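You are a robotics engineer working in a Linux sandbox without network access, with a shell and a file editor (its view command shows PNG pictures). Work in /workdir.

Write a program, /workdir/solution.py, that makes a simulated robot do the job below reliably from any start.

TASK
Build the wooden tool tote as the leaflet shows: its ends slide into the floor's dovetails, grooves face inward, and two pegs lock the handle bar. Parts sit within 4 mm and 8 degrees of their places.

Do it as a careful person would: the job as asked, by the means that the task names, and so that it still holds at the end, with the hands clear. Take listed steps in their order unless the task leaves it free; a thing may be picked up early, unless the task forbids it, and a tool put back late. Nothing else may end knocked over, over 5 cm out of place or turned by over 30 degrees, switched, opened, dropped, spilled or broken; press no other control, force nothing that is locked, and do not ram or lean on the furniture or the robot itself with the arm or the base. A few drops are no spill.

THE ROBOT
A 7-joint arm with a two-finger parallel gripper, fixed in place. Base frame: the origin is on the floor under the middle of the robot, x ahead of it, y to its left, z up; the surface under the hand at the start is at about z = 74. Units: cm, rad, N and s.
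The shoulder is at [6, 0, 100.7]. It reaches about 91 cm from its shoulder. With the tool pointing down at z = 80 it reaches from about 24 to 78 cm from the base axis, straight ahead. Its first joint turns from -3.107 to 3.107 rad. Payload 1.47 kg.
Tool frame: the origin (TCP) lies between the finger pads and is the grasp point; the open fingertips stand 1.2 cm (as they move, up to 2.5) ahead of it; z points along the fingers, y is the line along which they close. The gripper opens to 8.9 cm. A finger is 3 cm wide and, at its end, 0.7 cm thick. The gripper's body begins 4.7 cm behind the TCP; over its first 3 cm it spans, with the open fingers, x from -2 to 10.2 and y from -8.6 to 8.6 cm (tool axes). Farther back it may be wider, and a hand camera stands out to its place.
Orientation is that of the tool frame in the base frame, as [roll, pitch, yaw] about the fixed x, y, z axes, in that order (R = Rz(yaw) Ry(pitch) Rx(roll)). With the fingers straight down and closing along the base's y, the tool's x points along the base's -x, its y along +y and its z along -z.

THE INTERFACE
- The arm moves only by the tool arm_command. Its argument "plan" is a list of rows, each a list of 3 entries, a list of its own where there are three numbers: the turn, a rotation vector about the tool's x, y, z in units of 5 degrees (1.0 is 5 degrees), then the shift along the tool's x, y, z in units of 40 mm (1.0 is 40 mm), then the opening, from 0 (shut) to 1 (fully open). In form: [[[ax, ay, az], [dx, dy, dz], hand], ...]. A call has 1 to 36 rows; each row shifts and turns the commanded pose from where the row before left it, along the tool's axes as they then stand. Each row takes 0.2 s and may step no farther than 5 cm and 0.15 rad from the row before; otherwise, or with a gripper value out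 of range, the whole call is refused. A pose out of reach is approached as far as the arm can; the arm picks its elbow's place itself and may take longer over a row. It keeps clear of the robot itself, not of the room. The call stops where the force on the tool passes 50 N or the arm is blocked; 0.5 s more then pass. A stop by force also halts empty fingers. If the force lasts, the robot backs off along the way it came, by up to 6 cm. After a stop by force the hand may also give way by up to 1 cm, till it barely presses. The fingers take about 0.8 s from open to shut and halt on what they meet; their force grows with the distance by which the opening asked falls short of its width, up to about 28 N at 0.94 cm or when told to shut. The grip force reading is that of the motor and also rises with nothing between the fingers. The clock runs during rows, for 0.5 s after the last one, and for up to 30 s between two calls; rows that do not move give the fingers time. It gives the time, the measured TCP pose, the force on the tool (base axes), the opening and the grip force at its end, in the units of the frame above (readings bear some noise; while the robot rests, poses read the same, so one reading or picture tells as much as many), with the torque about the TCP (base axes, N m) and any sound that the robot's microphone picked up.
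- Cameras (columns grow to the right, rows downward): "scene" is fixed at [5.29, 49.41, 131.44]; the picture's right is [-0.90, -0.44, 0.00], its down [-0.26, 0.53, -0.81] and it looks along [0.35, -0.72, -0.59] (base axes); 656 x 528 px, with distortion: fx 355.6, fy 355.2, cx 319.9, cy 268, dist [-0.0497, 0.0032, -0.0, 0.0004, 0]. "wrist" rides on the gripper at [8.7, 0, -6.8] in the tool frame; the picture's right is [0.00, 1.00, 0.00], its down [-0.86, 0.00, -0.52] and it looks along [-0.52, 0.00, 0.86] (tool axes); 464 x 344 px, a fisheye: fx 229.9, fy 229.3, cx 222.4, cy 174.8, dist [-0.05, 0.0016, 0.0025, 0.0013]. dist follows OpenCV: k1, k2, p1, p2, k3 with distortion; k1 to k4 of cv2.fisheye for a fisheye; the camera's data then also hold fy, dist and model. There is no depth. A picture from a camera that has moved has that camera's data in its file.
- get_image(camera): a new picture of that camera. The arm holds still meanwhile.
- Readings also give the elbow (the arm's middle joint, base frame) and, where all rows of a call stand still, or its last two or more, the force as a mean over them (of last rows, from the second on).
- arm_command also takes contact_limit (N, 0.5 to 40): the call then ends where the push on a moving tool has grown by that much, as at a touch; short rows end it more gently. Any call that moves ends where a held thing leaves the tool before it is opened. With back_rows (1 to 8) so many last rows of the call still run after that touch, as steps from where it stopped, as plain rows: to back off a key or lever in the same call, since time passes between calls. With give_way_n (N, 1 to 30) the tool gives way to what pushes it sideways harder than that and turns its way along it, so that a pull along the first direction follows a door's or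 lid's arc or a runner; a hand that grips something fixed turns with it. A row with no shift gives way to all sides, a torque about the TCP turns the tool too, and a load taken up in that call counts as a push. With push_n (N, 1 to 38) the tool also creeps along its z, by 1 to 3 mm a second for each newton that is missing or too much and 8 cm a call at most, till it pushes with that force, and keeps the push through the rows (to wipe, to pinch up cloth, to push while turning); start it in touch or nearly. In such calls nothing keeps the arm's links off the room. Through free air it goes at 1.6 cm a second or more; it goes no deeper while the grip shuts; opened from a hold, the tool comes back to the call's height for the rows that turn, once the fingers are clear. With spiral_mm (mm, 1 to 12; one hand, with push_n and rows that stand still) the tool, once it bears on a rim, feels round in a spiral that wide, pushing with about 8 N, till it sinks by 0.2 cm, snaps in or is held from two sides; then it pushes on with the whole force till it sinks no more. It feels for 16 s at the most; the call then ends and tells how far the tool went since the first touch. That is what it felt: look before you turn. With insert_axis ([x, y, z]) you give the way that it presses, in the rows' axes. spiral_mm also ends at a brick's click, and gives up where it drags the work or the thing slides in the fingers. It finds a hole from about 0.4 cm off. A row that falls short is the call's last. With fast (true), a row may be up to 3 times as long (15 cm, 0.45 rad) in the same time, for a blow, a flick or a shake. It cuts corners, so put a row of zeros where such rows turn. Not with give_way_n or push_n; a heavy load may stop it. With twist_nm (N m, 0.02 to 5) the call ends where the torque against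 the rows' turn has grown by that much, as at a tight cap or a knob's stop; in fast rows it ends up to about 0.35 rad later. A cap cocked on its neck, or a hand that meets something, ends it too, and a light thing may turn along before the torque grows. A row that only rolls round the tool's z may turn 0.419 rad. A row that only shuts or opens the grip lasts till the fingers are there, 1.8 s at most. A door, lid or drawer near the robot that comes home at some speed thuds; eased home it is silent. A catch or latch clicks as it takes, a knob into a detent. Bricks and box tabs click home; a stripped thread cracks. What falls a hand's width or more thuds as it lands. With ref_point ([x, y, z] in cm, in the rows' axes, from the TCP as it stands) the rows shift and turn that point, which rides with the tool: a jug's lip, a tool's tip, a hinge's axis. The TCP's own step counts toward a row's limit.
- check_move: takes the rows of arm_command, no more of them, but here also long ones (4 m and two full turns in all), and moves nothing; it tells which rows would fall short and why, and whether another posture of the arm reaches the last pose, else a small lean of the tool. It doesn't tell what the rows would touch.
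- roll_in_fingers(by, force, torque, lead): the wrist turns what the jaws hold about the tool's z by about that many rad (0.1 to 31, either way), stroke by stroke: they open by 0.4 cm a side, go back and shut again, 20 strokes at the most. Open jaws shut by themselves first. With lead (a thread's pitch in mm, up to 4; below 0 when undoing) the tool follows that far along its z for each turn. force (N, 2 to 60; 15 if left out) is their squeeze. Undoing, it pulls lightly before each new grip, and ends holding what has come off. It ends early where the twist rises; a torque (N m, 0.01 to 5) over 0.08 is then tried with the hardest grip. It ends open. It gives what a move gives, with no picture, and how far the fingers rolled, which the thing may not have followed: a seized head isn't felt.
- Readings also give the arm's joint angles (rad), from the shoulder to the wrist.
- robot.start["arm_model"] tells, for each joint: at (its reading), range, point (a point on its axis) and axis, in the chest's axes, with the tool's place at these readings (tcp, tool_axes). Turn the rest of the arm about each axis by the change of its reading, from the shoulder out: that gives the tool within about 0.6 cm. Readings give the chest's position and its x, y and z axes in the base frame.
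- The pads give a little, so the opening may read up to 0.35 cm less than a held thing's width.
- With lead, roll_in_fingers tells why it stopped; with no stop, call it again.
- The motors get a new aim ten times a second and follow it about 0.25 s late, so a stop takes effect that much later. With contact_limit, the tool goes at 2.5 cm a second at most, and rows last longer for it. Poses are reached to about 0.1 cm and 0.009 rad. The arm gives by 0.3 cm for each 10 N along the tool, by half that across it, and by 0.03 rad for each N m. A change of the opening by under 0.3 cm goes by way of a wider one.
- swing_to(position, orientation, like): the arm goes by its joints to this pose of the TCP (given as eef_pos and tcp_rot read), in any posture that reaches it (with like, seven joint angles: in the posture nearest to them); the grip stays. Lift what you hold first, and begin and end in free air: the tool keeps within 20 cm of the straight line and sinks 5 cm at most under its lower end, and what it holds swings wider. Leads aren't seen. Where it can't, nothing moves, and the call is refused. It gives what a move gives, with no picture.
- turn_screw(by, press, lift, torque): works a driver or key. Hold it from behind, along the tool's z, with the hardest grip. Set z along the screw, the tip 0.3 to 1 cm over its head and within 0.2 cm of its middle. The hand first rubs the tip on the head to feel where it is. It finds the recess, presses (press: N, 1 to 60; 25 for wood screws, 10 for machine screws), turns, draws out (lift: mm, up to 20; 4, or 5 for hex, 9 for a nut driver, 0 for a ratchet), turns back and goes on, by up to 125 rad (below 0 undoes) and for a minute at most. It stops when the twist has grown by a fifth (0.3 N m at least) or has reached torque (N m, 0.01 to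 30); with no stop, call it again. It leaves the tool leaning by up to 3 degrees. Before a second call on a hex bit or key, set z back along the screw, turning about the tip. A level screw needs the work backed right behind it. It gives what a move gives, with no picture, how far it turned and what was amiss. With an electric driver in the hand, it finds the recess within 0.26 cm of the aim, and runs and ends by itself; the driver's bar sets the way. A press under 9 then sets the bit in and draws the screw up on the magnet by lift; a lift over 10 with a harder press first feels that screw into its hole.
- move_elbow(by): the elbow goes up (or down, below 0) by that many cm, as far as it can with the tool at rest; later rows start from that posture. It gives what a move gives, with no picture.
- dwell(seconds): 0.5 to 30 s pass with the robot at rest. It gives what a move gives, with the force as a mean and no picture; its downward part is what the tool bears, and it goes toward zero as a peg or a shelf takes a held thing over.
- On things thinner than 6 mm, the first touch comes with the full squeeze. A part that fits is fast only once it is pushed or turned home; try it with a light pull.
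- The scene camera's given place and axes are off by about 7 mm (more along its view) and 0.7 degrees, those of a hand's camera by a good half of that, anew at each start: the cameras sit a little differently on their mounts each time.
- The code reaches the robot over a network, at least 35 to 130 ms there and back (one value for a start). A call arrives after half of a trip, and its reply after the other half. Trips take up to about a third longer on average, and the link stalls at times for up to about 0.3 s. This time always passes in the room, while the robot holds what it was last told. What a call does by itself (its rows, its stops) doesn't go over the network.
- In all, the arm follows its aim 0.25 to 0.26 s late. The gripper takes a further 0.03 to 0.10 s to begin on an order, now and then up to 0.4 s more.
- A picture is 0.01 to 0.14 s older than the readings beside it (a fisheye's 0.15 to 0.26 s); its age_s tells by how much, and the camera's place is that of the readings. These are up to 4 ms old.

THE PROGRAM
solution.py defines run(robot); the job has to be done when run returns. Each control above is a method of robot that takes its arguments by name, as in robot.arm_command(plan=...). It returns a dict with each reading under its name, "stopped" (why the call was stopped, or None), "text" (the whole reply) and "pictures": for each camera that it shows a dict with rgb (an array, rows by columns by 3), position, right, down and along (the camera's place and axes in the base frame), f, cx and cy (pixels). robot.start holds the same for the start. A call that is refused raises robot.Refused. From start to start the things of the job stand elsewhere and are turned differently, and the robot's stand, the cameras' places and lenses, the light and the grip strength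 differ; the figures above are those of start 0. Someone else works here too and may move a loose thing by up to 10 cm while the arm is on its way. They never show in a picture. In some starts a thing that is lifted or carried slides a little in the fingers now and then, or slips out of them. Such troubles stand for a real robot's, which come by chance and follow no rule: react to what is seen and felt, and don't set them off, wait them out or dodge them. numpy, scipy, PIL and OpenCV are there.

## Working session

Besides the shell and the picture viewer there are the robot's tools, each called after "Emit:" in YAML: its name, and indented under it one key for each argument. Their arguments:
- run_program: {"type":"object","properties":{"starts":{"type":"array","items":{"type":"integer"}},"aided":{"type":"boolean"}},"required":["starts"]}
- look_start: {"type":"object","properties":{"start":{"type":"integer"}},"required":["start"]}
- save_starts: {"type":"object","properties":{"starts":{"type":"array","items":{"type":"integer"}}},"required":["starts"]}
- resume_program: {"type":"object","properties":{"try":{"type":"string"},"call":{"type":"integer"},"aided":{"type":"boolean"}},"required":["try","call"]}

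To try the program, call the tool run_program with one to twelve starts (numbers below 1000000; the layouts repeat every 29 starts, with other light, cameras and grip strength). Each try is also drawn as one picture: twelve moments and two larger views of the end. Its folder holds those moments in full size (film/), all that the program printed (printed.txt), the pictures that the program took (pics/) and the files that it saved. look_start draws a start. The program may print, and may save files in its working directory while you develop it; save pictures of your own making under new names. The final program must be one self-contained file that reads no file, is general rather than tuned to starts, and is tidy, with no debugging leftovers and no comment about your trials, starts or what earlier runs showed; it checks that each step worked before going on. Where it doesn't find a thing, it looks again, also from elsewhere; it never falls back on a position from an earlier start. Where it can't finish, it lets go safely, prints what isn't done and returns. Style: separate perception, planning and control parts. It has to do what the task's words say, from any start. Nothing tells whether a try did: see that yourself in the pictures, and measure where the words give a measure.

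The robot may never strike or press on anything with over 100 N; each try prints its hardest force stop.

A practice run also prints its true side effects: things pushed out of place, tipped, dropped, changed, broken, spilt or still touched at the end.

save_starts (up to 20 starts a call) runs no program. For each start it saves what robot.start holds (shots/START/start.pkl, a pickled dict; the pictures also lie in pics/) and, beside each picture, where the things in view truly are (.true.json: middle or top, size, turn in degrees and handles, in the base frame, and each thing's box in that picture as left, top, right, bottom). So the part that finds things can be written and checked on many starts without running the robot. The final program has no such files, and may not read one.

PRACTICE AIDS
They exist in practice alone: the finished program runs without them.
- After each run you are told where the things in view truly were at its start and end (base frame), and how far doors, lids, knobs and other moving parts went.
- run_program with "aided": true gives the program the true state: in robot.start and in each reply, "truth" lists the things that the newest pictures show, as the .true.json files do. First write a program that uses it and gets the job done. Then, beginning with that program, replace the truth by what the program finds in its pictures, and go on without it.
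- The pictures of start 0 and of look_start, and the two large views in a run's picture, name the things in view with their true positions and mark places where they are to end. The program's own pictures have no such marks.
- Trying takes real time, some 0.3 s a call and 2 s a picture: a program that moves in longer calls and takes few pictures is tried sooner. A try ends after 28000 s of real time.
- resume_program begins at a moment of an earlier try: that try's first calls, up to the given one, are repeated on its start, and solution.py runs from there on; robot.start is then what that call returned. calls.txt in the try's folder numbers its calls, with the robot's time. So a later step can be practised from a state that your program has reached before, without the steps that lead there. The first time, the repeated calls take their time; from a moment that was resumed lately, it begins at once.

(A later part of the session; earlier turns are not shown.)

```bash
cd /workdir; cat src/3_control.py src/1_kit.py; cat dev/debug.py; cat dev/lg.sh
```

```text
# ======================================================================================
# Control
# ======================================================================================

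class Slipped(Trouble):
    """The held part has left the fingers."""


class Arm:
    """Moves the tool along straight legs and keeps track of the pose that it was told to hold.

    A leg is a goal pose and the length of the steps towards it; a step takes 0.2 s.
    """

    def __init__(self, robot):
        self.robot = robot
        self._note(robot.start)
        self.aim = self.tool
        self.trail = collections.deque([self.aim], maxlen=10)
        self.hand = min(self.opening / FULL_OPENING, 1.0)
        self.held_width = 0.0

    def _note(self, reply):
        self.reply = reply
        self.tool = pose(reply["eef_pos"], Rotation.from_euler("xyz", reply["tcp_rot"]).as_matrix())
        self.opening = reply["width"]
        self.settled = False

    def _check_grip(self):
        if self.opening < self.held_width - 0.45:
            self.held_width = 0.0
            raise Slipped("it slipped in the fingers")

    def _aims(self, legs):
        aims = [self.aim]
        for goal, step in legs:
            start = aims[-1]
            way = to_vector(inverse(start) @ goal)
            count = max(np.linalg.norm(way[:3]) / step, np.linalg.norm(way[3:]) / min(0.14, 0.045 * step), 1)
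            aims += [between(start, goal, share) for share in np.linspace(0, 1, int(np.ceil(count)) + 1)[1:]]
        return aims

    def _rows(self, aims):
        steps = [to_vector(inverse(a) @ b) for a, b in zip(aims, aims[1:])]
        return [[(s[3:] / np.radians(5)).tolist(), (s[:3] / 4).tolist(), self.hand] for s in steps]

    def _send(self, aims, **options):
        try:
            self._note(self.robot.arm_command(plan=self._rows(aims), **options))
        except self.robot.Refused as refusal:
            raise Trouble(f"a move was refused ({refusal})") from refusal
        arrived = not self.reply["stopped"] and gap(aims[-1], self.tool) < 1.5
        self.aim, self.settled = aims[-1], arrived and gap(aims[-2], aims[-1]) < 0.1
        if "push_n" in options:
            self.aim = self.tool
        elif not arrived:
            passed = [between(a, b, share) for a, b in zip(aims, aims[1:]) for share in np.linspace(0, 1, 11)]
            self.aim = min(passed, key=lambda T: gap(T, self.tool))
            if gap(self.aim, self.tool) > 0.4:
                self.aim = self.tool
        self.trail.extend(aims[:np.argmin([gap(T, self.aim) for T in aims]) + 1])
        self._check_grip()
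        return arrived

    def reaches(self, goals):
        """Whether the arm could go through the poses from where it is."""
        aims = [self.aim] + [T for T, after in zip(goals, goals[1:]) if gap(T, after) > 0.01] + goals[-1:]
        try:
            return "fall short" not in self.robot.check_move(plan=self._rows(aims))["text"]
        except self.robot.Refused:
            return False

    def attempt(self, *legs, **options):
        """Follows the legs; tells whether the tool got to their end."""
        aims = self._aims(legs)
        return all(self._send(aims[i:i + 37], **options) for i in range(0, len(aims) - 1, 36))

    def move(self, *legs, **options):
        if not self.attempt(*legs, **options):
            raise Trouble(f"the arm was stopped ({self.reply['stopped'] or 'out of reach'})")

    def easing(self, goal, start=None, step=2.0):
        """Legs that reach the goal slowly, since the joints then come to rest nearest to their aims."""
        start = self.aim if start is None else start
        far = gap(start, goal)
        legs = [(between(goal, start, rest / far), s) for rest, s in ((1.2, step), (0.3, 0.3)) if far > 1.2 * rest]
        return legs + [(goal, 0.06)]

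    def trim(self):
        """Takes up the offset between the aim and the tool, which is in free air, but for the joints' backlash."""
        self.aim = between(self.aim, self.tool, 1 - 0.1 / max(gap(self.aim, self.tool), 0.2))

    def back_off(self):
        """Goes a little way back along the way it came."""
        self.attempt((next((T for T in reversed(self.trail) if gap(T, self.aim) > 0.8), self.trail[0]), 0.4))

    def feel_round(self, way, force, width):
        """Bears on a rim along a direction in the base frame and circles till the held part sinks."""
        self.attempt((self.aim, 1), push_n=force, spiral_mm=10 * width, insert_axis=(way @ self.aim[:3, :3]).tolist())

    def swing(self, goal, joints):
        """Goes to a pose in a posture like the given one, or else straight there."""
        angles = Rotation.from_matrix(goal[:3, :3]).as_euler("xyz")
        try:
            self._note(self.robot.swing_to(position=goal[:3, 3].tolist(), orientation=angles.tolist(), like=joints))
            self.aim = goal if gap(goal, self.tool) < 0.5 else self.tool
        except self.robot.Refused:
            self.attempt((goal, 3))

    def prepare_opening(self, width):
        """The fingers go to this width during the next move."""
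        self.hand, self.held_width = float(np.clip(width / FULL_OPENING, 0, 1)), 0.0

    def set_opening(self, width):
        self.prepare_opening(width)
        self.attempt((self.aim, 1))

    def grip(self, width):
        """Shuts the fingers; tells whether they hold something of about this width."""
        self.set_opening(0)
        self.held_width = self.opening if abs(self.opening - width) < 0.3 + 0.12 * width else 0.0
        return self.held_width > 0

    def picture(self, camera):
        if not self.settled:
            self._note(self.robot.dwell(seconds=0.5))
            self.settled = True
            self._check_grip()
        return self.robot.get_image(camera=camera)["pictures"][camera]

# ======================================================================================
# The kit and the hand
# ======================================================================================

TABLE_Z = 74.0
BOARD_THICKNESS = 1.2
FLOOR_TOP = 1.8
SLOT_X = 11.5          # the dovetail slots, from the middle of the floor
TAIL_HEIGHT = 0.9
SHOULDER_Z = 6.6       # on an end: where its grooves open
GROOVE_Y = 5.61        # on an end: the middle of its grooves
GROOVE_FOOT_Z = 2.0
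WINDOW_Z = (10.8, 13.1)
NOTCH_Z = 2.75         # on a side: where its tenons begin
PEG_HOLE_X = 12.8
PEG_SHANK = 3.3
LEVELS = (-BOARD_THICKNESS, 0.0, 0.4, 0.87, 1.2, FLOOR_TOP, 2.2, 2.4)    # table, board and the tops of what is on it


def end_shape():
    """Upright on its tail, with the grooves towards -x."""
    def half(z):
        return 4.8 - 2.42 * (z - SHOULDER_Z) / (14.5 - SHOULDER_Z)

    def slab(z0, z1, y0=None):
        left = [-half(z) if y0 is None else y0 for z in (z0, z1)]
        return prism(0, -0.6, 0.6, [(left[0], z0), (half(z0), z0), (half(z1), z1), (left[1], z1)])

    tail = np.vstack([box(-0.45, 0.45, -4.55, 4.55, 0, 0), box(-0.3, 0.3, -4.9, 4.9, TAIL_HEIGHT, TAIL_HEIGHT)])
    return Shape([tail, box(-0.6, 0.6, -6.9, 6.9, TAIL_HEIGHT, GROOVE_FOOT_Z),
                  box(-0.6, 0.6, -5.04, 5.04, GROOVE_FOOT_Z, SHOULDER_Z),
                  slab(SHOULDER_Z, WINDOW_Z[0]), slab(WINDOW_Z[1], 14.5)]
                 + mirrored([box(-0.6, 0.6, 6.18, 6.9, GROOVE_FOOT_Z, SHOULDER_Z),
                             box(0.0, 0.6, 5.04, 6.18, GROOVE_FOOT_Z, SHOULDER_Z),
                             slab(*WINDOW_Z, y0=1.075)], 1))


def side_shape():
    """Upright along x, with the grooves towards +y."""
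    return Shape([box(-10.85, 10.85, -0.5, 0.1, 0, 7.2)]
                 + mirrored([box(10.85, 11.45, -0.5, 0.5, NOTCH_Z, 7.2), box(0.47, 5.03, 0.1, 0.5, 0, 7.2),
                             box(5.97, 10.85, 0.1, 0.5, 0, 7.2)], 0))


def bar_shape():
    """Along x about its middle, with the peg holes along z."""
    tip = np.vstack([box(13.6, 15.0, -1, 1, -1, 1), box(15.3, 15.3, -0.7, 0.7, -0.7, 0.7)])
    return Shape([box(-12, 12, -1, 1, -1, 1)] + mirrored([tip] + mirrored([box(12, 13.6, 0.57, 1, -1, 1)], 1), 0))


def floor_shape():
    middle = prism(1, -5, 5, [(-10.92, 0.87), (10.92, 0.87), (11.12, FLOOR_TOP), (-11.12, FLOOR_TOP)])
    lip = prism(1, -5, 5, [(12.08, 0.87), (14, 0.87), (14, FLOOR_TOP), (11.88, FLOOR_TOP)])
    return Shape([box(-14, 14, -5, 5, 0, 0.87), middle] + mirrored([lip], 0))


END, SIDE, BAR, FLOOR = end_shape(), side_shape(), bar_shape(), floor_shape()
DIVIDER = Shape([box(-0.4, 0.4, -5.45, 5.45, 0, 5.67)])
PEG = Shape([np.vstack([box(-0.4, 0.4, -0.23, 0.23, 0, 0), box(-0.58, 0.58, -0.41, 0.41, 0.3, PEG_SHANK)]),
             box(-0.58, 0.58, -1.18, 1.18, PEG_SHANK, 4.97)])

# Where the board's racks hold the parts.
RACKS = {
    "first end": (END, shift(-20, -7)),
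    "second end": (END, shift(-26.8, -7) @ turn("z", 180)),
    "first side": (SIDE, shift(27, -6.3) @ turn("z", 180)),
    "second side": (SIDE, shift(27, -12.5)),
    "first divider": (DIVIDER, shift(-22.5, 8.5)),
    "second divider": (DIVIDER, shift(-30, 8.5)),
    "third divider": (DIVIDER, shift(-33.5, -7)),
    "handle bar": (BAR, shift(0, 11.8, 2.2)),
    "first peg": (PEG, shift(25, 6, 0.4)),
    "second peg": (PEG, shift(31, 6, 0.4)),
}


def fittings_shape():
    """The stops, rests and rails that are fixed to the board."""
    rails = {END: mirrored([box(0.68, 1.46, -3.5, 3.5, 0, 2.4)], 0),
             SIDE: mirrored([box(-4.5, 4.5, 0.58, 1.36, 0, 2.2)], 1),
             DIVIDER: mirrored([box(0.48, 1.26, -3, 3, 0, 1.8)], 0)}
    stops = mirrored([box(12.4, 14, 5.08, 6.06, 0, 0.7)], 1) + [box(14.08, 15.05, -3.5, 3.5, 0, 0.7)]
    peg_block = [box(23, 33, 4.8, 5.48, 0, 2.4), box(23, 33, 6.52, 7.2, 0, 2.4), box(23, 33, 5.48, 6.52, 0, 0.4)]
    peg_block += [box(x0, x1, 5.48, 6.52, 0.4, 2.4) for x0, x1 in ((23, 24.3), (25.7, 30.3), (31.7, 33))]
    return Shape(mirrored(stops + [box(8.4, 9.6, 10, 13.6, 0, 1.2)], 0) + peg_block
                 + [apply(T, rail) for shape, T in RACKS.values() for rail in rails.get(shape, [])])


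FITTINGS = fittings_shape()
BOARD = Shape([box(-39, 39, -15, 15, -BOARD_THICKNESS, 0)], gap=0.5)

# Where the leaflet may stand, if it is right behind the board.
LEAFLET_SPACE = Solid([prism(0, -38, 38, [(16.6, -BOARD_THICKNESS), (30, 25), (45, 25), (45, -BOARD_THICKNESS)])])

FULL_OPENING = 8.92
CAMERA_MOUNT = pose((8.66, 0, -6.76), Rotation.from_euler("zy", (90, -31.15), degrees=True).as_matrix())


def fingertip_lead(opening):
    """How far the fingertips stand ahead of the TCP."""
    return -2.98 + np.sqrt(5.5 ** 2 - (opening / 2 - 0.9) ** 2)


@functools.lru_cache(maxsize=None)
def hand_shape(opening, with_camera=True):
    """Fingers, knuckles, body and camera in the tool frame."""
    y, tip = opening / 2, fingertip_lead(opening)
    swing = np.arcsin((y - 0.9) / 5.5) + 0.49
    elbow = np.array([3.5, -9.0]) + 5.5 * np.array([np.sin(swing), np.cos(swing)])
    blade = prism(0, -1.6, 1.6, [(y, tip), (y + 0.7, tip), (y + 1.2, tip - 1.8), (y + 1.2, tip - 3.8), (y, tip - 3.8)])
    bracket = prism(0, -1.3, 1.3, [(y, tip - 3.8), (y + 1.6, tip - 3.8), (y + 3.3, tip - 5.9), (y + 3.3, tip - 6.8),
                                   (1.4, -7.5), (y, tip - 5.2)])
    knuckle = prism(0, -0.65, 0.65, [(y + 2.6, tip - 5.6), elbow + (0, 0.3), elbow - (0, 0.5), (3.5, -9.6)])
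    body = np.vstack([box(-2, 2, -4.4, 4.4, -4.7, -4.7), box(-2.2, 2.2, -5.3, 5.3, -5.6, -5.6),
                      box(-3.6, 3.6, -4.6, 4.6, -14.5, -14.5)])
    motor, wrist = box(-5.8, -3, -1.8, 1.8, -12.2, -8), box(-3.9, 3.9, -3.9, 3.9, -26, -14.5)
    pieces = mirrored([blade, bracket, knuckle], 1) + [body, motor, wrist]
    if with_camera:
        pieces += [apply(CAMERA_MOUNT, box(-1.8, 1.8, -1.4, 1.4, -2.5, 0)),
                   np.vstack([box(8.6, 9.4, -0.7, 0.7, -8.4, -8.4), box(3.4, 4.4, -0.7, 0.7, -13, -13)])]
    return Shape(pieces, gap=0.6)



# ---- development logging
import pickle, time, traceback, sys
np.set_printoptions(linewidth=200, suppress=True, precision=3)
LOG = []
def _fmt(v): return '[' + ' '.join('%6.2f' % x for x in v[:3]) + ' |' + ' '.join('%4.0f' % (x*1000) for x in v[3:]) + ']'
def _state(w):
    fr = dict(kit=w.kit, grip=w.grip, wc=w.wrist_camera, floor=w.floor, **w.parts)
    if w.scene_camera: fr['sc'] = w.scene_camera
    names = {id(f): k for k, f in fr.items()}; names[id(w.tool)] = 'tool'
    return dict(fr={k: (f.T.copy(), names.get(id(f.parent)), getattr(f, 'spread', 0)) for k, f in fr.items()}, missing=[m.name for m in w.missing])
_B = [None]
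KNOWN = ('truth', 't', 'eef_pos', 'tcp_rot', 'ft_force', 'moment', 'width', 'finger_force', 'joint angles', 'stopped', 'text', 'pictures', 'elbow', 'chest position', 'chest axes', "joints allow a turn about the tool's z of")
class _Robot:
    def __init__(s, r): s._r = r; s.start = r.start; s.Refused = r.Refused; s.n = 0
    def __getattr__(s, k):
        f = getattr(s._r, k)
        def g(**kw):
            s.n += 1
            r = f(**kw); b = _B[0]
            if k == 'get_image': s.truth = r.get('truth')
            if k in ('arm_command', 'swing_to'):
                K = inverse(b.world.kit.T); fo = K[:3, :3] @ np.array(r['ft_force']); mo = K[:3, :3] @ np.array(r['moment'])
                fs = sys._getframe(1); names = []
                while fs and len(names) < 3:
                    if fs.f_code.co_name not in ('_send', 'attempt', 'move', '<genexpr>', 'g', 'h'): names.append(fs.f_code.co_name)
                    fs = fs.f_back
                o = {a: (np.round(v, 2).tolist() if not isinstance(v, bool) else v) for a, v in kw.items() if a not in ('plan', 'like', 'position', 'orientation')}
                A = b.arm.aim
                for row in kw.get('plan', []): A = A @ from_vector(np.r_[np.array(row[1]) * 4, np.array(row[0]) * np.radians(5)])
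                Tm = pose(r['eef_pos'], Rotation.from_euler('xyz', r['tcp_rot']).as_matrix())
                e = np.r_[K[:3, :3] @ (Tm[:3, 3] - A[:3, 3]), K[:3, :3] @ to_vector(Tm @ inverse(A))[3:]]
                st = (r['stopped'] or '').replace('the force on the tool changed by as much as was asked', 'TOUCH').split(';')[0]
                extra = {a: r[a] for a in r if a not in KNOWN and a != 'mean force' and not a.startswith('stopped in')}
                print('%3d %5.1f %-22s n%-2d at %s e%s F %s M %s w %.2f %s %s %s' % (s.n, r['t'], '<'.join(names[:2]), len(kw.get('plan', [])), np.round(apply(K, r['eef_pos']), 2), _fmt(e), np.round(fo, 1), np.round(mo, 2), r['width'], ' '.join('%s=%s' % (a[:2], v) for a, v in o.items()), st, extra or ''), '')
            return r
        return g
_view = World.view
def _v(self, picture, tool, opening):
    v = _view(self, picture, tool, opening); v.id = len(LOG)
    LOG.append(dict(kind='view', pic=picture, tool=tool, opening=opening, call=getattr(_B[0].arm.robot, 'n', 0), truth=_B[0].arm.robot.__dict__.get('truth'))); return v
World.view = _v
_fit = World.fit
def _f(self, views, free, *a, **kw):
    before = _state(self); T0 = {f: f.T for f in free}
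    s = _fit(self, views, free, *a, **kw)
    if sys._getframe(1).f_code.co_name in QUIET: return s
    LOG.append(dict(kind='fit', views=[v.id for v in views], before=before, after=_state(self)))
    b = _B[0]; self.tool.T = views[0].tool
    out = ['      fit#%d %s kit%s' % (len(LOG)-1, sys._getframe(2).f_code.co_name, _fmt(to_vector(inverse(T0.get(self.kit, self.kit.T)) @ self.kit.T)))]
    if self.grip in free: out.append('grip' + _fmt(to_vector(self.grip.T)))
    for p in self.parts.values():
        if (p is b.held) or (p in free and len(views) < 3 and max(free[p]) > 0.07):
            P = inverse(self.floor.world()) @ p.world(); S = SEATS[p.name]
            if gap(P, RACKS[p.name][1]) < gap(P, S): S = RACKS[p.name][1]
            out.append('%s %s s%.2f' % (p.name, _fmt(np.r_[P[:3, 3] - S[:3, 3], to_vector(P @ inverse(S))[3:]]), s[p].share) + ' b%.0f' % s[p].balance)
    print(*out, 'floor s%.2f fit s%.2f' % (s[self.floor].share, s[self.fittings].share), *['LOW %s %.2f %.0f' % (p.name, *s[p]) for p in self.parts.values() if s[p].share < 0.6 and s[p].balance < -5])
    return s
QUIET = ('_tried', 'refit')
World.fit = _f
_run = run
_init = Builder.__init__
def _i(self, robot): _B[0] = self; _init(self, robot)
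Builder.__init__ = _i
def run(robot):
    import builtins; out = open('out.txt', 'w'); real = sys.stdout; sys.stdout = out
    t0 = time.process_time()
    try: _run(_Robot(robot))
    except Exception: traceback.print_exc(file=sys.stdout)
    w = _B[0].world
    print('kit', w.kit.T[:3, 3], heading(w.kit.T), 'mount', _fmt(to_vector(inverse(CAMERA_MOUNT) @ w.wrist_camera.T)), 'spread', w.wrist_camera.spread, w.scene_camera.spread, 'cpu', time.process_time() - t0)
    sys.stdout = real; out.close(); print(''.join(l[:130] + '\n' for l in open('out.txt').read().split('\n') if l.startswith(('Trouble', 'Giving', 'Not done', 'The tote', '** search')) or 'Error' in l))
    pickle.dump(LOG, open('log.pkl', 'wb'))

_srun = Search.run
def _s(self, likely):
    t = time.process_time(); before = _state(self.world); ok = _srun(self, likely); p = self.part
    LOG.append(dict(kind='fit', views=[v.id for v in self.views], before=before, after=_state(self.world), trail=self.trail, likely=likely, part=p.name))
    sup = _fit(self.world, self.views, {self.world.grip: HELD_FAST}, [p], (2,))[p]
    print('** search#%d' % (len(LOG) - 1), p.name, ok, 'mid', apply(p.T, p.shape.middle), 'up', p.T[2, :3], 'head %.0f s%.2f b%.0f  %.0fs' % (heading(p.T), *sup, time.process_time() - t))
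    return ok
Search.run = _s
_choose = Builder.choose
def _c(self, planner, joints, exact_only, entered=False):
    t = time.process_time(); n = self.arm.robot.n; m = _choose(self, planner, joints, exact_only, entered)
    def d(T): c = planner.coordinates(T); return '(%.1f %.1f %.1f f%.0f t%.0f,%.0f)' % (*c[:3], *np.degrees(c[3:]))
    if m or exact_only: print('** choose', planner.part.name, 'exact' if exact_only else 'stow', 'entered' if entered else '', m and 'w%.1f %s -> %s' % (m.width, d(planner.place @ m.naming @ m.grip), d(m.joint.goal @ m.grip)), 'checks %d %.1fs' % (self.arm.robot.n - n, time.process_time() - t))
    return m
Builder.choose = _c

_refit = World.refit
def _r(self, views, frame, part, uncertainty, offsets, gain=0.0):
    T = frame.T; t = time.process_time(); s = _refit(self, views, frame, part, uncertainty, offsets, gain)
    if frame.T is not T: print('      ** refit', part.name, _fmt(to_vector(inverse(T) @ frame.T)), 's%.2f b%.0f %.1fs' % (*s, time.process_time() - t))
    return s
World.refit = _r

_fs = World.follow_slide
def _fs2(self, views, part, gain):
    T = self.grip.T; res = _fs(self, views, part, gain); tr = LOG[views[-1].id].get('truth'); self.tool.T = views[0].tool; m = ''
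    if tr:
        mid = apply(part.world(), part.shape.middle); t = min(tr, key=lambda t: np.linalg.norm(t['centre'] - mid)); zs = apply(part.world(), part.shape.corners)[:, 2]
        m = 'truth off %s foot/top %s' % (np.round(self.kit.T[:3, :3].T @ (t['centre'] - mid), 2), np.round(np.array(t['foot_top_z']) - (zs.min(), zs.max()), 2))
    if m or self.grip.T is not T: print('      ** slide', part.name, 'TAKEN' if self.grip.T is not T else 'no', m)
    return res
World.follow_slide = _fs2

_rv = Builder.review
def _rv2(self):
    f = _rv(self); w = self.world
    for name, part in w.parts.items():
        off, angle = misfit(part, w.floor.T @ SEATS[name], w); print('** review', name, np.round(off, 2), round(angle, 1))
    return f
Builder.review = _rv2
#!/bin/bash
grep -E "^ *[0-9]+ +[0-9.]+ .* n[0-9]|fit#|^--|^Trouble|Error|\*\*|went since" /workdir/runs/$1/out.txt | sed -E 's/ +/ /g; s/\[ /[/g; s/ \]/]/g' | grep -v "stow None" | cut -c1-${2:-260}
```

```bash
cd /workdir; dev/lg.sh 030_start193 200 | sed -n '/choose handle bar/,$p' | head -120
```

```text
** choose handle bar exact None checks 0 0.1s
** choose handle bar exact w2.0 (20.4 14.7 2.9 f-1 t-0,0) -> (14.5 -0.1 14.7 f-1 t-0,-0) checks 1 0.4s
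164 498.2 hover<approach n22 at [20.39 14.54 6.24] e[-0.01 -0.12 0.36 | -3 1 -2] F [-0.3 -0. 0.2] M [0.01 -0.04 -0.01] w 3.27 
 fit#101 inspect kit[0.08 0.01 -0.00 | -0 0 -0] handle bar [17.39 2.91 -1.20 | -0 0 -11] s0.97 b141 floor s0.85 fit s0.94
166 502.3 pick<advance n11 at [20.47 14.62 2.8] e[0.10 -0.06 -0.09 | 2 5 -3] F [0.5 -0.1 0.9] M [0.01 0. -0.] w 3.27 co=5 
167 503.5 set_opening<grip n1 at [20.48 14.63 2.83] e[0.11 -0.05 -0.06 | 4 5 -3] F [-0.4 -0.1 0.5] M [-0.01 0.02 0.02] w 2.02 
168 506.3 carry<advance n10 at [20.31 14.67 6.21] e[-0.06 -0.00 -0.18 | 4 5 -3] F [-0.4 -0.6 -0.6] M [0.03 -0.06 0.02] w 2.02 co=8 
169 519.7 carry<advance n36 at [32.33 4.6 14.28] e[0.15 -0.01 -0.39 | 4 0 -4] F [-0.6 0. -1.4] M [0.01 -0.01 0.01] w 2.02 co=4 
170 522.4 carry<advance n6 at [32.55 -0.42 14.37] e[0.24 -0.11 -0.31 | 2 0 -4] F [0.1 -0.3 -0.8] M [0.06 0.01 -0.01] w 2.02 co=4 
171 523.2 carry<advance n1 at [32.54 -0.4 14.37] e[0.24 -0.09 -0.31 | 2 0 -4] F [-0.5 -0.4 -0.5] M [0.01 -0.05 0.02] w 2.02 co=4 
172 525.3 enter_window<fit_bar n8 at [31.46 -0.25 14.47] e[0.17 -0.02 -0.21 | 2 -2 2] F [0.7 -0.3 -0.8] M [-0.01 -0.03 -0.01] w 2.02 co=6 
 fit#104 check_hold kit[-0.01 -0.00 -0.03 | 0 0 0] grip[-0.14 -0.01 -0.06 | 0 5 -0] handle bar [28.33 -0.22 -0.03 | 3 -2 -5] s0.94 b122 floor s0.83 fit s0.92
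175 529.6 feel_to<enter_window n10 at [30.41 -0.28 14.57] e[-0.02 -0.01 -0.11 | 2 -2 5] F [0.4 -0.4 -1.5] M [-0.01 -0.08 -0.] w 2.02 co=4 
176 537.4 wiggle<enter_window n36 at [29.75 -0.27 14.55] e[0.22 -0.01 -0.13 | -4 -1 1] F [4.2 0.4 -0.] M [0.02 0.04 0.13] w 2.02 co=7 
 fit#107 check_hold kit[-0.01 -0.01 -0.04 | 0 0 -0] grip[-0.12 -0.01 -0.05 | 0 4 -0] handle bar [26.68 -0.25 0.05 | -4 0 -9] s0.92 b115 floor s0.82 fit s0.92
 ** refit first end [0.01 -0.01 0.00 | 0 -25 0] s0.90 b29 0.7s
179 542.9 fit_bar<join n29 at [29.71 -0.33 14.75] e[14.13 -0.22 0.06 | -1 -5 -5] F [2.4 -0.3 0.6] M [-0.04 0.08 0.07] w 2.02 co=6 stopped in row 3: TOUCH 
180 545.5 join<advance n10 at [32.29 -0.39 14.62] e[-0.02 -0.07 -0.07 | 2 4 -1] F [-0.4 -0.4 -0.8] M [-0.01 -0.04 -0.04] w 2.02 co=12 
Trouble with the handle bar: the arm was stopped (stopped in row 3: the force on the tool changed by as much as was asked; the commanded pose now lies on the row's line, as far along as the tool got).
181 552.4 put_away<install n30 at [32.28 -0.26 3.36] e[-0.03 0.05 0.41 | 3 11 -1] F [0.6 0.3 0.6] M [0.01 -0.12 0.05] w 2.02 co=3 stopped in row 30: TOUCH 
182 554.6 let_go<put_away n7 at [32.18 -0.19 7.26] e[-0.12 0.12 -0.08 | 5 2 -2] F [-0.1 -0.6 -1.1] M [0.02 -0.02 -0.] w 3.32 
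184 561.6 hover<look_from n32 at [37.02 -2.29 23.03] e[0.02 -0.08 0.03 | -4 5 -2] F [0.7 -0.1 -0.4] M [-0.03 -0. -0.03] w 3.32 
187 564.5 hover<look_from n11 at [25.97 -7.26 22.96] e[-0.03 -0.05 -0.04 | 3 2 3] F [-0.6 -0.1 0.] M [-0. 0.03 -0.04] w 3.32 
190 567.3 hover<look_from n11 at [15.03 -2.22 22.89] e[0.03 -0.00 -0.11 | 2 -1 -0] F [-0.9 0.6 -0.4] M [-0.01 -0.01 -0.03] w 3.32 
 fit#111 take_stock kit[-0.04 -0.00 0.01 | -0 -0 1] floor s0.87 fit s0.92
** search#112 handle bar True mid [29.035 -0.216 1.4] up [-0. 1. -0.] head -1 s0.99 b300 14s
** choose handle bar exact w2.0 (32.4 -0.3 3.0 f-1 t0,15) -> (14.8 -1.7 12.9 f14 t90,-0) checks 1 0.4s
193 586.6 hover<approach n13 at [32.14 -0.51 6.89] e[-0.24 -0.24 -0.10 | 2 -1 2] F [0.6 -0.4 -0.7] M [-0.01 0.01 -0.01] w 3.32 
 fit#114 inspect kit[0.17 -0.51 0.00 | 0 0 16] handle bar [29.05 -0.21 -11.30 |-1571 21 -21] s0.89 b78 floor s0.80 fit s0.86
 ** refit handle bar [1.39 0.00 0.00 | 0 4 0] s0.92 b89 1.1s
195 591.6 pick<advance n14 at [33.97 -0.3 3.09] e[0.19 0.04 0.10 | 0 1 -5] F [0. 1.1 -0.3] M [-0.02 -0.02 -0.01] w 3.32 co=5 
196 592.8 set_opening<grip n1 at [33.98 -0.3 3.1] e[0.20 0.04 0.11 | 0 -1 -5] F [0.1 0.3 -1.2] M [-0.02 -0.02 -0.01] w 2.01 
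197 595.5 carry<advance n10 at [34.11 -0.29 6.83] e[0.33 0.06 0.09 | 0 -1 -5] F [0.2 0.1 -1.2] M [0.03 -0.01 0.01] w 2.01 co=8 
198 604.9 carry<advance n36 at [32.96 -1.83 12.92] e[0.28 0.13 0.07 | 2 1 -6] F [-0.5 -0.1 -0.8] M [-0. -0.06 -0.] w 2.01 co=4 
199 608.0 carry<advance n13 at [33.03 -1.83 13.] e[0.34 0.14 0.15 | 0 1 -4] F [0.9 0.7 0.6] M [-0.02 -0.09 -0.] w 2.01 co=4 
200 608.8 carry<advance n1 at [32.97 -1.81 13.] e[0.28 0.16 0.15 | 0 1 -4] F [0.8 -0.2 -0.6] M [-0.01 -0.06 -0.] w 2.01 co=4 
201 610.9 enter_window<fit_bar n8 at [31.83 -1.79 12.94] e[0.11 0.18 0.09 | -2 0 -4] F [-0.2 0.2 -0.5] M [-0.01 -0.04 0.01] w 2.01 co=6 
 fit#117 check_hold kit[-0.12 0.48 -0.01 | 0 0 -16] grip[-0.17 0.06 0.16 | 1 -1 3] handle bar [28.46 -0.06 0.21 | -1 3 4] s0.78 b35 floor s0.84 fit s0.94
 ** refit handle bar [-0.02 -0.07 0.10 | -0 -69 -3] s0.96 b109 2.8s
 ** slide handle bar TAKEN 
204 618.4 feel_to<enter_window n19 at [31.86 -1.9 13.] e[1.03 0.19 0.16 | -3 -5 47] F [0.7 -0.7 -1.1] M [0. -0.04 0.1] w 2.01 co=4 stopped in row 11: TOUCH 
205 626.2 wiggle<enter_window n36 at [29.8 -2.03 12.98] e[-0.13 0.04 0.13 | -2 -2 -29] F [1. 0.7 -2.5] M [-0.01 -0.06 -0.] w 2.01 co=7 
206 626.9 wiggle<enter_window n1 at [29.87 -2.01 12.86] e[-0.06 0.08 0.02 | -2 -2 -31] F [-0.1 0. -0.7] M [0.05 0.04 0.16] w 2.01 co=7 
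 fit#120 check_hold kit[0.04 -0.00 0.01 | 0 -0 -0] grip[-0.17 -0.01 0.26 | 0 -70 -0] handle bar [26.37 -0.16 0.15 | -2 -2 -42] s0.92 b80 floor s0.79 fit s0.96
 ** refit handle bar [-0.30 0.01 0.11 | 0 -14 1] s0.91 b85 2.4s
209 637.4 fit_bar<join n28 at [16.08 -1.63 12.82] e[0.05 0.09 -0.02 | -3 -4 -5] F [0.8 -0.4 0.2] M [0.01 -0.04 0.03] w 2.01 co=6 
210 642.7 wiggle<fit_bar n24 at [15. -1.53 12.96] e[-0.03 0.20 0.12 | -3 -4 -3] F [0.3 -0.7 -0.4] M [-0.01 -0.04 -0.02] w 2.01 co=7 
 fit#123 check_hold kit[-0.05 -0.02 0.04 | 0 -0 -0] grip[-0.16 -0.01 0.26 | 0 -71 -1] handle bar [11.57 0.29 0.21 | -4 -4 -7] s0.88 b65 floor s0.94 fit s0.97
 ** refit handle bar [-0.15 0.01 0.07 | 0 -13 1] s0.90 b75 2.5s
213 648.6 feel_to<ease_home n4 at [15.04 -1.5 12.84] e[0.04 0.15 0.08 | 2 6 -5] F [-0.6 -0.6 -0.9] M [-0.02 -0.04 -0.] w 2.01 co=8 
214 649.4 ease_home<fit_bar n1 at [15.1 -1.6 12.84] e[0.15 0.05 0.08 | 2 6 -5] F [-0.4 0.2 0.] M [0. 0. 0.] w 2.01 co=6 
215 650.5 ease_home<fit_bar n3 at [14.98 -1.64 12.72] e[0.14 0.01 -0.04 | 2 6 -5] F [0.1 -0.3 -1.9] M [0.04 -0.03 0.03] w 2.01 co=6 
216 652.7 let_go<join n7 at [15.51 -5.53 12.78] e[-0.08 0.05 0.02 | 2 6 -5] F [0.4 0.1 -0.5] M [-0.01 0.01 0.04] w 3.34 
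 fit#126 inspect kit[0.04 -0.01 -0.01 | 0 -0 0] handle bar [11.49 0.27 0.00 | 1 -1 -13] s0.23 b-160 floor s0.95 fit s0.97 LOW handle bar 0.23 -160
 ** refit handle bar [-4.23 0.20 0.00 | -0 -0 -9] s0.40 b-110 1.7s
Trouble with the handle bar: it is not where it should be.
220 661.4 hover<look_from n29 at [18.32 -1.48 22.89] e[0.10 -0.03 -0.11 | 3 -2 -3] F [-0.4 0.1 0.] M [-0.04 -0.04 0.] w 3.34 
223 664.3 hover<look_from n11 at [7.21 -6.41 22.88] e[-0.00 0.03 -0.12 | 0 -1 4] F [-0.1 -0.7 0.4] M [-0.01 0.01 0.01] w 3.34 
226 667.2 hover<look_from n11 at [-3.81 -1.47 23.1] e[-0.02 -0.02 0.10 | -0 -1 0] F [-0.1 -0.4 0.3] M [0.01 -0.01 -0.] w 3.34 
 fit#130 take_stock kit[-0.10 0.05 -0.02 | -0 -0 -0] floor s0.95 fit s0.90
** search#131 handle bar True mid [9.696 0.4 12.596] up [0.228 0.97 -0.087] head -6 s0.96 b275 12s
** choose handle bar exact w2.0 (15.5 -0.3 15.3 f-5 t5,2) -> (17.8 -1.1 12.9 f15 t90,-0) checks 1 0.5s
229 684.2 hover<approach n8 at [15.44 -0.89 20.41] e[-0.06 -0.12 0.15 | -1 2 2] F [0.2 -0.2 -0.5] M [-0. -0.03 -0.05] w 3.34 
 fit#133 inspect kit[0.05 -0.01 0.02 | -0 -0 0] handle bar [9.73 0.35 -0.15 |-1495 -101 -253] s0.94 b93 floor s0.87 fit s0.92
231 688.9 pick<advance n15 at [15.66 -0.29 15.06] e[0.09 0.06 -0.14 | -4 -0 -5] F [-0.6 0.4 0.1] M [0.01 0.01 0.02] w 3.34 co=5 
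232 690.0 set_opening<grip n1 at [15.6 -0.33 15.05] e[0.03 0.02 -0.15 | -10 3 -3] F [-0.4 -1. -0.1] M [-0.2 0.08 0.04] w 2.03 
233 693.9 carry<advance n16 at [15.48 -0.24 21.72] e[-0.09 0.11 0.02 | -8 -5 -2] F [-0.9 -0.8 -5.6] M [-0.26 -0.22 0.07] w 2.01 co=8 
234 701.6 carry<advance n36 at [15.59 -0.27 21.66] e[0.02 0.08 -0.04 | -93 -8 -35] F [0.7 -0.1 0.3] M [-0.01 0.03 0.] w 0.02 co=4 stopped in row 35: TOUCH 
Trouble with the handle bar: it slipped in the fingers.
236 706.6 hover<look_from n22 at [20.31 -1.14 22.8] e[0.05 -0.04 -0.20 | 1 13 -10] F [0.6 0.2 -0.1] M [-0.03 -0.01 0.] w 0.02 
239 709.5 hover<look_from n11 at [9.28 -6.01 23.06] e[0.01 0.08 0.06 | -2 5 -6] F [-0.1 -0.4 -0.3] M [0.01 -0.01 0.01] w 0.02 
242 712.4 hover<look_from n11 at [-1.91 -1.01 23.24] e[-0.18 0.08 0.24 | -3 2 -3] F [0.5 -0.5 -0.2] M [0.01 0.04 0.02] w 0.02 
 fit#137 take_stock kit[-0.07 0.01 -0.03 | -0 -0 -1] floor s0.25 fit s0.81 LOW first end 0.09 -468 LOW second end 0.11 -159 LOW first side 0.22 -257 LOW second side 0.03 -339 LOW first divider 0.01 -2
 ** refit handle bar [-4.58 -0.07 0.19 | 22 2 4] s0.23 b-197 2.9s
** search#138 handle bar False mid [-4.124 12.14 2.778] up [-0.088 0.144 0.986] head 0 s0.17 b-413 14s
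245 730.5 hover<look_from n11 at [-23.88 -7.93 27.14] e[0.12 0.07 0.14 | -1 -2 -1] F [0.2 -0.1 -0.3] M [0.01 0. -0.02] w 0.02 
248 733.0 hover<look_from n9 at [0.27 -7.96 26.82] e[0.27 0.04 -0.18 | 1 1 0] F [-0.1 -0.3 1.1] M [0.01 0.01 0.02] w 0.02 
251 735.5 hover<look_from n9 at [23.99 -8.28 26.89] e[-0.01 -0.28 -0.11 | 1 1 0] F [0.8 0.3 -0.5] M [-0.01 0.02 -0.01] w 0.02 
 fit#142 take_stock kit[0.04 0.00 0.01 | -0 -0 0] floor s0.14 fit s0.86 LOW first end 0.09 -756 LOW second end 0.11 -410 LOW first side 0.12 -579 LOW second side 0.03 -503 LOW first divider 0.03 -413 
 ** refit handle bar [-3.70 0.40 0.07 | 3 -17 99] s0.54 b-151 4.9s
** search#143 handle bar False mid [-0.927 8.758 7.019] up [-0.044 0.962 -0.268] head 1 s0.60 b-63 26s
254 767.7 hover<look_from n12 at [-4.94 -7.07 20.99] e[-0.21 0.02 -0.01 | -2 1 -4] F [-0.5 0.6 -0.2] M [0.01 -0.01 0.01] w 0.02 
257 770.3 hover<look_from n10 at [9.17 1.94 20.95] e[-0.09 0.03 -0.05 | -1 -4 4] F [-0.1 0.6 -0.7] M [0.01 -0.03 -0.03] w 0.02 
260 773.0 hover<look_from n10 at [23.24 -7.07 20.86] e[-0.03 0.02 -0.14 | 6 5 -2] F [0.1 0.1 0.5] M [-0.01 -0. 0.02] w 0.02 
 fit#147 take_stock kit[-0.00 0.01 0.00 | -0 -0 -0] floor s0.19 fit s0.84 LOW first end 0.09 -1231 LOW second end 0.14 -744 LOW first side 0.19 -973 LOW second side 0.03 -800 LOW first divider 0.02 -6
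 ** refit handle bar [-4.61 2.21 -0.38 | -88 9 61] s0.54 b-231 8.7s
** search#148 handle bar False mid [-0.898 9.45 5.524] up [-0.035 0.878 -0.478] head 0 s0.40 b-572 38s
Trouble with the handle bar: it is not to be found.
263 805.3 hover<look_from n8 at [20.35 -0.87 23.02] e[0.08 0.22 0.02 | -3 -5 3] F [0.3 0. -0.] M [0. 0.04 0.02] w 0.02 
266 808.1 hover<look_from n11 at [9.03 -6.21 22.9] e[-0.23 -0.12 -0.10 | 1 -2 3] F [0.8 -0.2 0.5] M [0.03 0.01 0.03] w 0.02 
269 811.0 hover<look_from n11 at [-1.5 -0.99 23.23] e[0.23 0.10 0.23 | -3 3 -2] F [0.1 0.5 0.6] M [-0.01 -0.01 -0.01] w 0.02 
 fit#152 take_stock kit[-0.02 0.01 0.01 | -0 -0 -0] floor s0.15 fit s0.83 LOW first end 0.11 -409 LOW second end 0.14 -139 LOW first side 0.15 -424 LOW second side 0.03 -337 LOW first divider 0.00 -26
 ** refit handle bar [1.90 -0.67 -0.64 | 86 49 -81] s0.45 b-168 3.3s
** search#153 handle bar False mid [0.466 10.69 1.267] up [-0.173 0.664 0.727] head 178 s0.36 b-273 14s
272 830.1 hover<look_from n11 at [-24.18 -8.35 27.13] e[-0.18 -0.35 0.13 | 4 -3 -5] F [-0.6 -0.4 0.8] M [-0.01 -0.01 -0.01] w 0.02 
275 832.6 hover<look_from n9 at [0.17 -7.77 26.79] e[0.17 0.23 -0.21 | 3 5 -3] F [-0.7 -0.1 1.1] M [0.01 0. -0.01] w 0.02 
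278 835.1 hover<look_from n9 at [24.04 -7.58 26.78] e[0.04 0.42 -0.22 | -4 3 7] F [0.1 0.4 0.2] M [0. -0. 0.03] w 0.02 
 fit#157 take_stock kit[-0.00 -0.02 0.00 | -0 -0 0] floor s0.12 fit s0.86 LOW first end 0.10 -695 LOW second end 0.09 -448 LOW first side 0.33 -460 LOW second side 0.04 -544 LOW first divider 0.04 -44
 ** refit handle bar [7.91 -0.10 0.33 | 264 -32 36] s0.29 b-274 5.9s
** search#158 handle bar False mid [-5.192 12.57 3.121] up [0.036 -0.888 -0.458] head -178 s0.43 b-251 26s
281 868.1 hover<look_from n12 at [-4.59 -7.13 21.02] e[0.14 -0.04 0.02 | 4 -7 -1] F [0.7 1.3 0.] M [0.02 0.01 -0.02] w 0.02 
284 870.7 hover<look_from n10 at [9.24 1.81 21.] e[-0.03 -0.10 0.00 | -1 5 2] F [1.3 -0.5 -0.3] M [-0.01 0.01 0.] w 0.02 
287 873.4 hover<look_from n10 at [23.4 -7.14 21.22] e[0.13 -0.05 0.22 | 5 -3 -0] F [0.8 -0.2 -0.1] M [0.01 -0.02 -0.01] w 0.02 
 fit#162 take_stock kit[0.00 0.00 -0.01 | -0 -0 0] floor s0.14 fit s0.85 LOW first end 0.09 -1171 LOW second end 0.12 -809 LOW first side 0.33 -732 LOW second side 0.04 -786 LOW first divider 0.02 -73
 ** refit handle bar [-8.58 0.35 -0.45 |-189 -29 -40] s0.31 b-558 9.2s
** search#163 handle bar False mid [-5.577 13.232 1.837] up [0.117 -0.844 0.523] head -2 s0.22 b-618 38s
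Trouble with the handle bar: it is not to be found.
290 905.6 hover<look_from n8 at [20.16 -1.02 22.9] e[-0.11 0.07 -0.10 | -4 2 -3] F [-0.3 -0.1 -0.1] M [-0.04 -0.02 -0.01] w 0.02 
293 908.5 hover<look_from n11 at [9.37 -5.93 22.94] e[0.11 0.16 -0.06 | -3 -2 3] F [0.8 0.1 -0.1] M [-0. 0. -0.02] w 0.02 
296 911.4 hover<look_from n11 at [-1.82 -0.95 22.97] e[-0.09 0.14 -0.03 | -5 1 -3] F [0.5 -0.1 -0.4] M [-0.01 -0. 0.] w 0.02 
 fit#167 take_stock kit[-0.02 -0.01 -0.01 | -0 -0 -0] floor s0.26 fit s0.80 LOW first end 0.12 -409 LOW second end 0.14 -146 LOW first side 0.47 -170 LOW second side 0.03 -351 LOW first divider 0.01 -
 ** refit handle bar [7.86 0.24 0.55 | 4 -29 21] s0.29 b-150 3.1s
** search#168 handle bar False mid [-7.298 11.911 3.592] up [0.124 -0.22 0.968] head -178 s0.14 b-105 15s
299 930.7 hover<look_from n11 at [-24.05 -8.02 26.74] e[-0.05 -0.02 -0.26 | 1 -1 1] F [-0.4 -0.2 -0.3] M [-0.02 -0.01 -0.05] w 0.02 
302 933.2 hover<look_from n9 at [-0.01 -8.01 27.21] e[-0.01 -0.01 0.21 | 1 0 2] F [0. 0.3 1.] M [-0.02 0.01 0.02] w 0.02 
305 935.7 hover<look_from n9 at [24.18 -8.51 27.15] e[0.18 -0.51 0.15 | 1 0 2] F [-0.5 -0.6 0.6] M [-0.03 -0.01 -0.01] w 0.02 
 fit#172 take_stock kit[0.02 0.01 0.02 | -0 -0 0] floor s0.12 fit s0.87 LOW first end 0.11 -725 LOW second end 0.09 -473 LOW first side 0.20 -731 LOW second side 0.04 -560 LOW first divider 0.03 -447 
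 ** refit handle bar [7.93 -0.11 -0.83 | 250 25 -59] s0.24 b-488 6.4s
** search#173 handle bar False mid [-3.973 12.554 0.675] up [-0.094 0.826 0.556] head 173 s0.20 b-404 28s
308 968.7 hover<look_from n12 at [-5.19 -6.73 20.88] e[-0.46 0.36 -0.12 | 1 -3 -5] F [-0.8 -0.3 0.7] M [-0. 0.04 -0.03] w 0.02 
```

```bash
cd /workdir; cat dev/show.py; cat dev/zoom.py; cat dev/lib.py | head -80; ls runs/030_start193 runs/030_start193/film
```

```text
from lib import *
import sys
L=load(sys.argv[1]); mode=sys.argv[2]; ims=[]
for i in map(int,sys.argv[3].split(',')):
    w,V=at_fit(L,i)
    for v in V[-2:]:
        if ('w' in mode and v.fisheye) or ('s' in mode and not v.fisheye):
            b=[w.board] if 'r' in mode else None
            sc=1.3 if 'm' in mode else 2
            if v.fisheye: ims.append(overlay(w,v,sc,b,label=str(i),hand='h' in mode))
            else:
                w.tool.T=v.tool; c=v.project(v.tool[:3,3][None]+(0,0,-3))[0]; x0=int(np.clip(c[0]-116,0,656-232)); y0=int(np.clip(c[1]-86,0,528-172))
                ims.append(overlay(w,v,2*sc,b,label=str(i),hand='h' in mode,crop=(x0,x0+232,y0,y0+172)))
grid(ims,3 if 'm' in mode else 2)
from lib import *
import sys
L=load(sys.argv[1]); name=sys.argv[2]; ims=[]; R0=int(sys.argv[4]) if len(sys.argv)>4 else 70
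for a in sys.argv[3].split(','):
    i=int(a.rstrip('b')); w,V=at_fit(L,i,'before' if a.endswith('b') else 'after'); p=w.parts[name]; w.missing.discard(p)
    for v in V[-2:]:
        w.tool.T=v.tool; c=v.project(apply(p.world(),p.shape.middle)[None])[0]; R=R0 if v.fisheye else R0//2
        x0,y0=int(np.clip(c[0]-R,0,v.size[0]-2*R)),int(np.clip(c[1]-R,0,v.size[1]-2*R))
        ims.append(overlay(w,v,220/R,[p],label=a,crop=(x0,x0+2*R,y0,y0+2*R)))
grid(ims,4)
import glob,pickle,time,json
exec(''.join(open(f).read() for f in sorted(glob.glob('/workdir/src/[0-9]*.py'))))
from geo import sheet
np.set_printoptions(linewidth=200,suppress=True,precision=3)
def tool_of(d): return pose(d['eef_pos'],Rotation.from_euler('xyz',d['tcp_rot']).as_matrix())
def overlay(w,view,sc=2,bodies=None,label='',hand=False,crop=None):
    im=cv2.resize(view.rgb[...,::-1].astype(np.uint8),None,fx=sc,fy=sc,interpolation=cv2.INTER_CUBIC)
    for e in w.edges(view,bodies or w.bodies(),2):
        good=e.found&(abs(e.misses())<1)
        for p,g in zip(e.uv,good):
            cv2.circle(im,tuple(int(round(c)) for c in (p+.5)*sc-.5),1 if sc>1.6 else 0,(0,255,0) if g else (0,0,255),-1)
    if hand:
        s=view.hand
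        for p in view.project(apply(view.tool,s.points)): cv2.circle(im,tuple(int(round(c)) for c in (p+.5)*sc-.5),0,(255,255,0),-1)
    if crop: im=im[int(crop[2]*sc):int(crop[3]*sc),int(crop[0]*sc):int(crop[1]*sc)].copy()
    cv2.putText(im,label,(10,25),0,.7,(255,0,255),2)
    return im
def truth_kit(s):
    for t in json.load(open(f'/workdir/shots/{s}/pics/000_scene.true.json'))['things']:
        if t['name']=='tote end' and t['yaw']<0:
            T=shift(*t['centre'][:2],75.2)@turn('z',t['yaw']); return T@shift(20,7)
def restore(w,st):
    fr=dict(kit=w.kit,grip=w.grip,wc=w.wrist_camera,floor=w.floor,tool=w.tool,**w.parts)
    if 'sc' in st['fr']:
        w.scene_camera=w.scene_camera or Camera(pose()); fr['sc']=w.scene_camera
    for k,(T,p,sp) in st['fr'].items():
        fr[k].T=T.copy(); fr[k].parent=fr.get(p)
        if k in('wc','sc'): fr[k].spread=sp
    w.missing={w.parts[m] for m in st['missing']}
def load(run):
    run=str(run); n,_,st=run.partition('_')
    return pickle.load(open(glob.glob(f'/workdir/runs/{int(n):03d}_start{st or "*"}/log.pkl')[0],'rb'))
def at_fit(L,i,when='after'):
    w=World(); restore(w,L[i][when])
    return w,[w.view(L[j]['pic'],L[j]['tool'],L[j]['opening']) for j in L[i]['views']]
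def grid(ims,n,out='/workdir/dev/sheet.png'):
    H=max(i.shape[0] for i in ims); W=max(i.shape[1] for i in ims)
    ims=[cv2.copyMakeBorder(i,0,H-i.shape[0],0,W-i.shape[1],0) for i in ims]
    while len(ims)%n: ims.append(0*ims[0])
    cv2.imwrite(out,np.vstack([np.hstack(ims[k:k+n]) for k in range(0,len(ims),n)]))
runs/030_start193:
calls.txt
film
film.png
log.pkl
out.txt
pics
printed.txt
solution.py

runs/030_start193/film:
00_0s.png
01_87s.png
02_140s.png
03_208s.png
04_290s.png
05_411s.png
06_537s.png
07_627s.png
08_728s.png
09_911s.png
10_1167s.png
11_1406s.png
```

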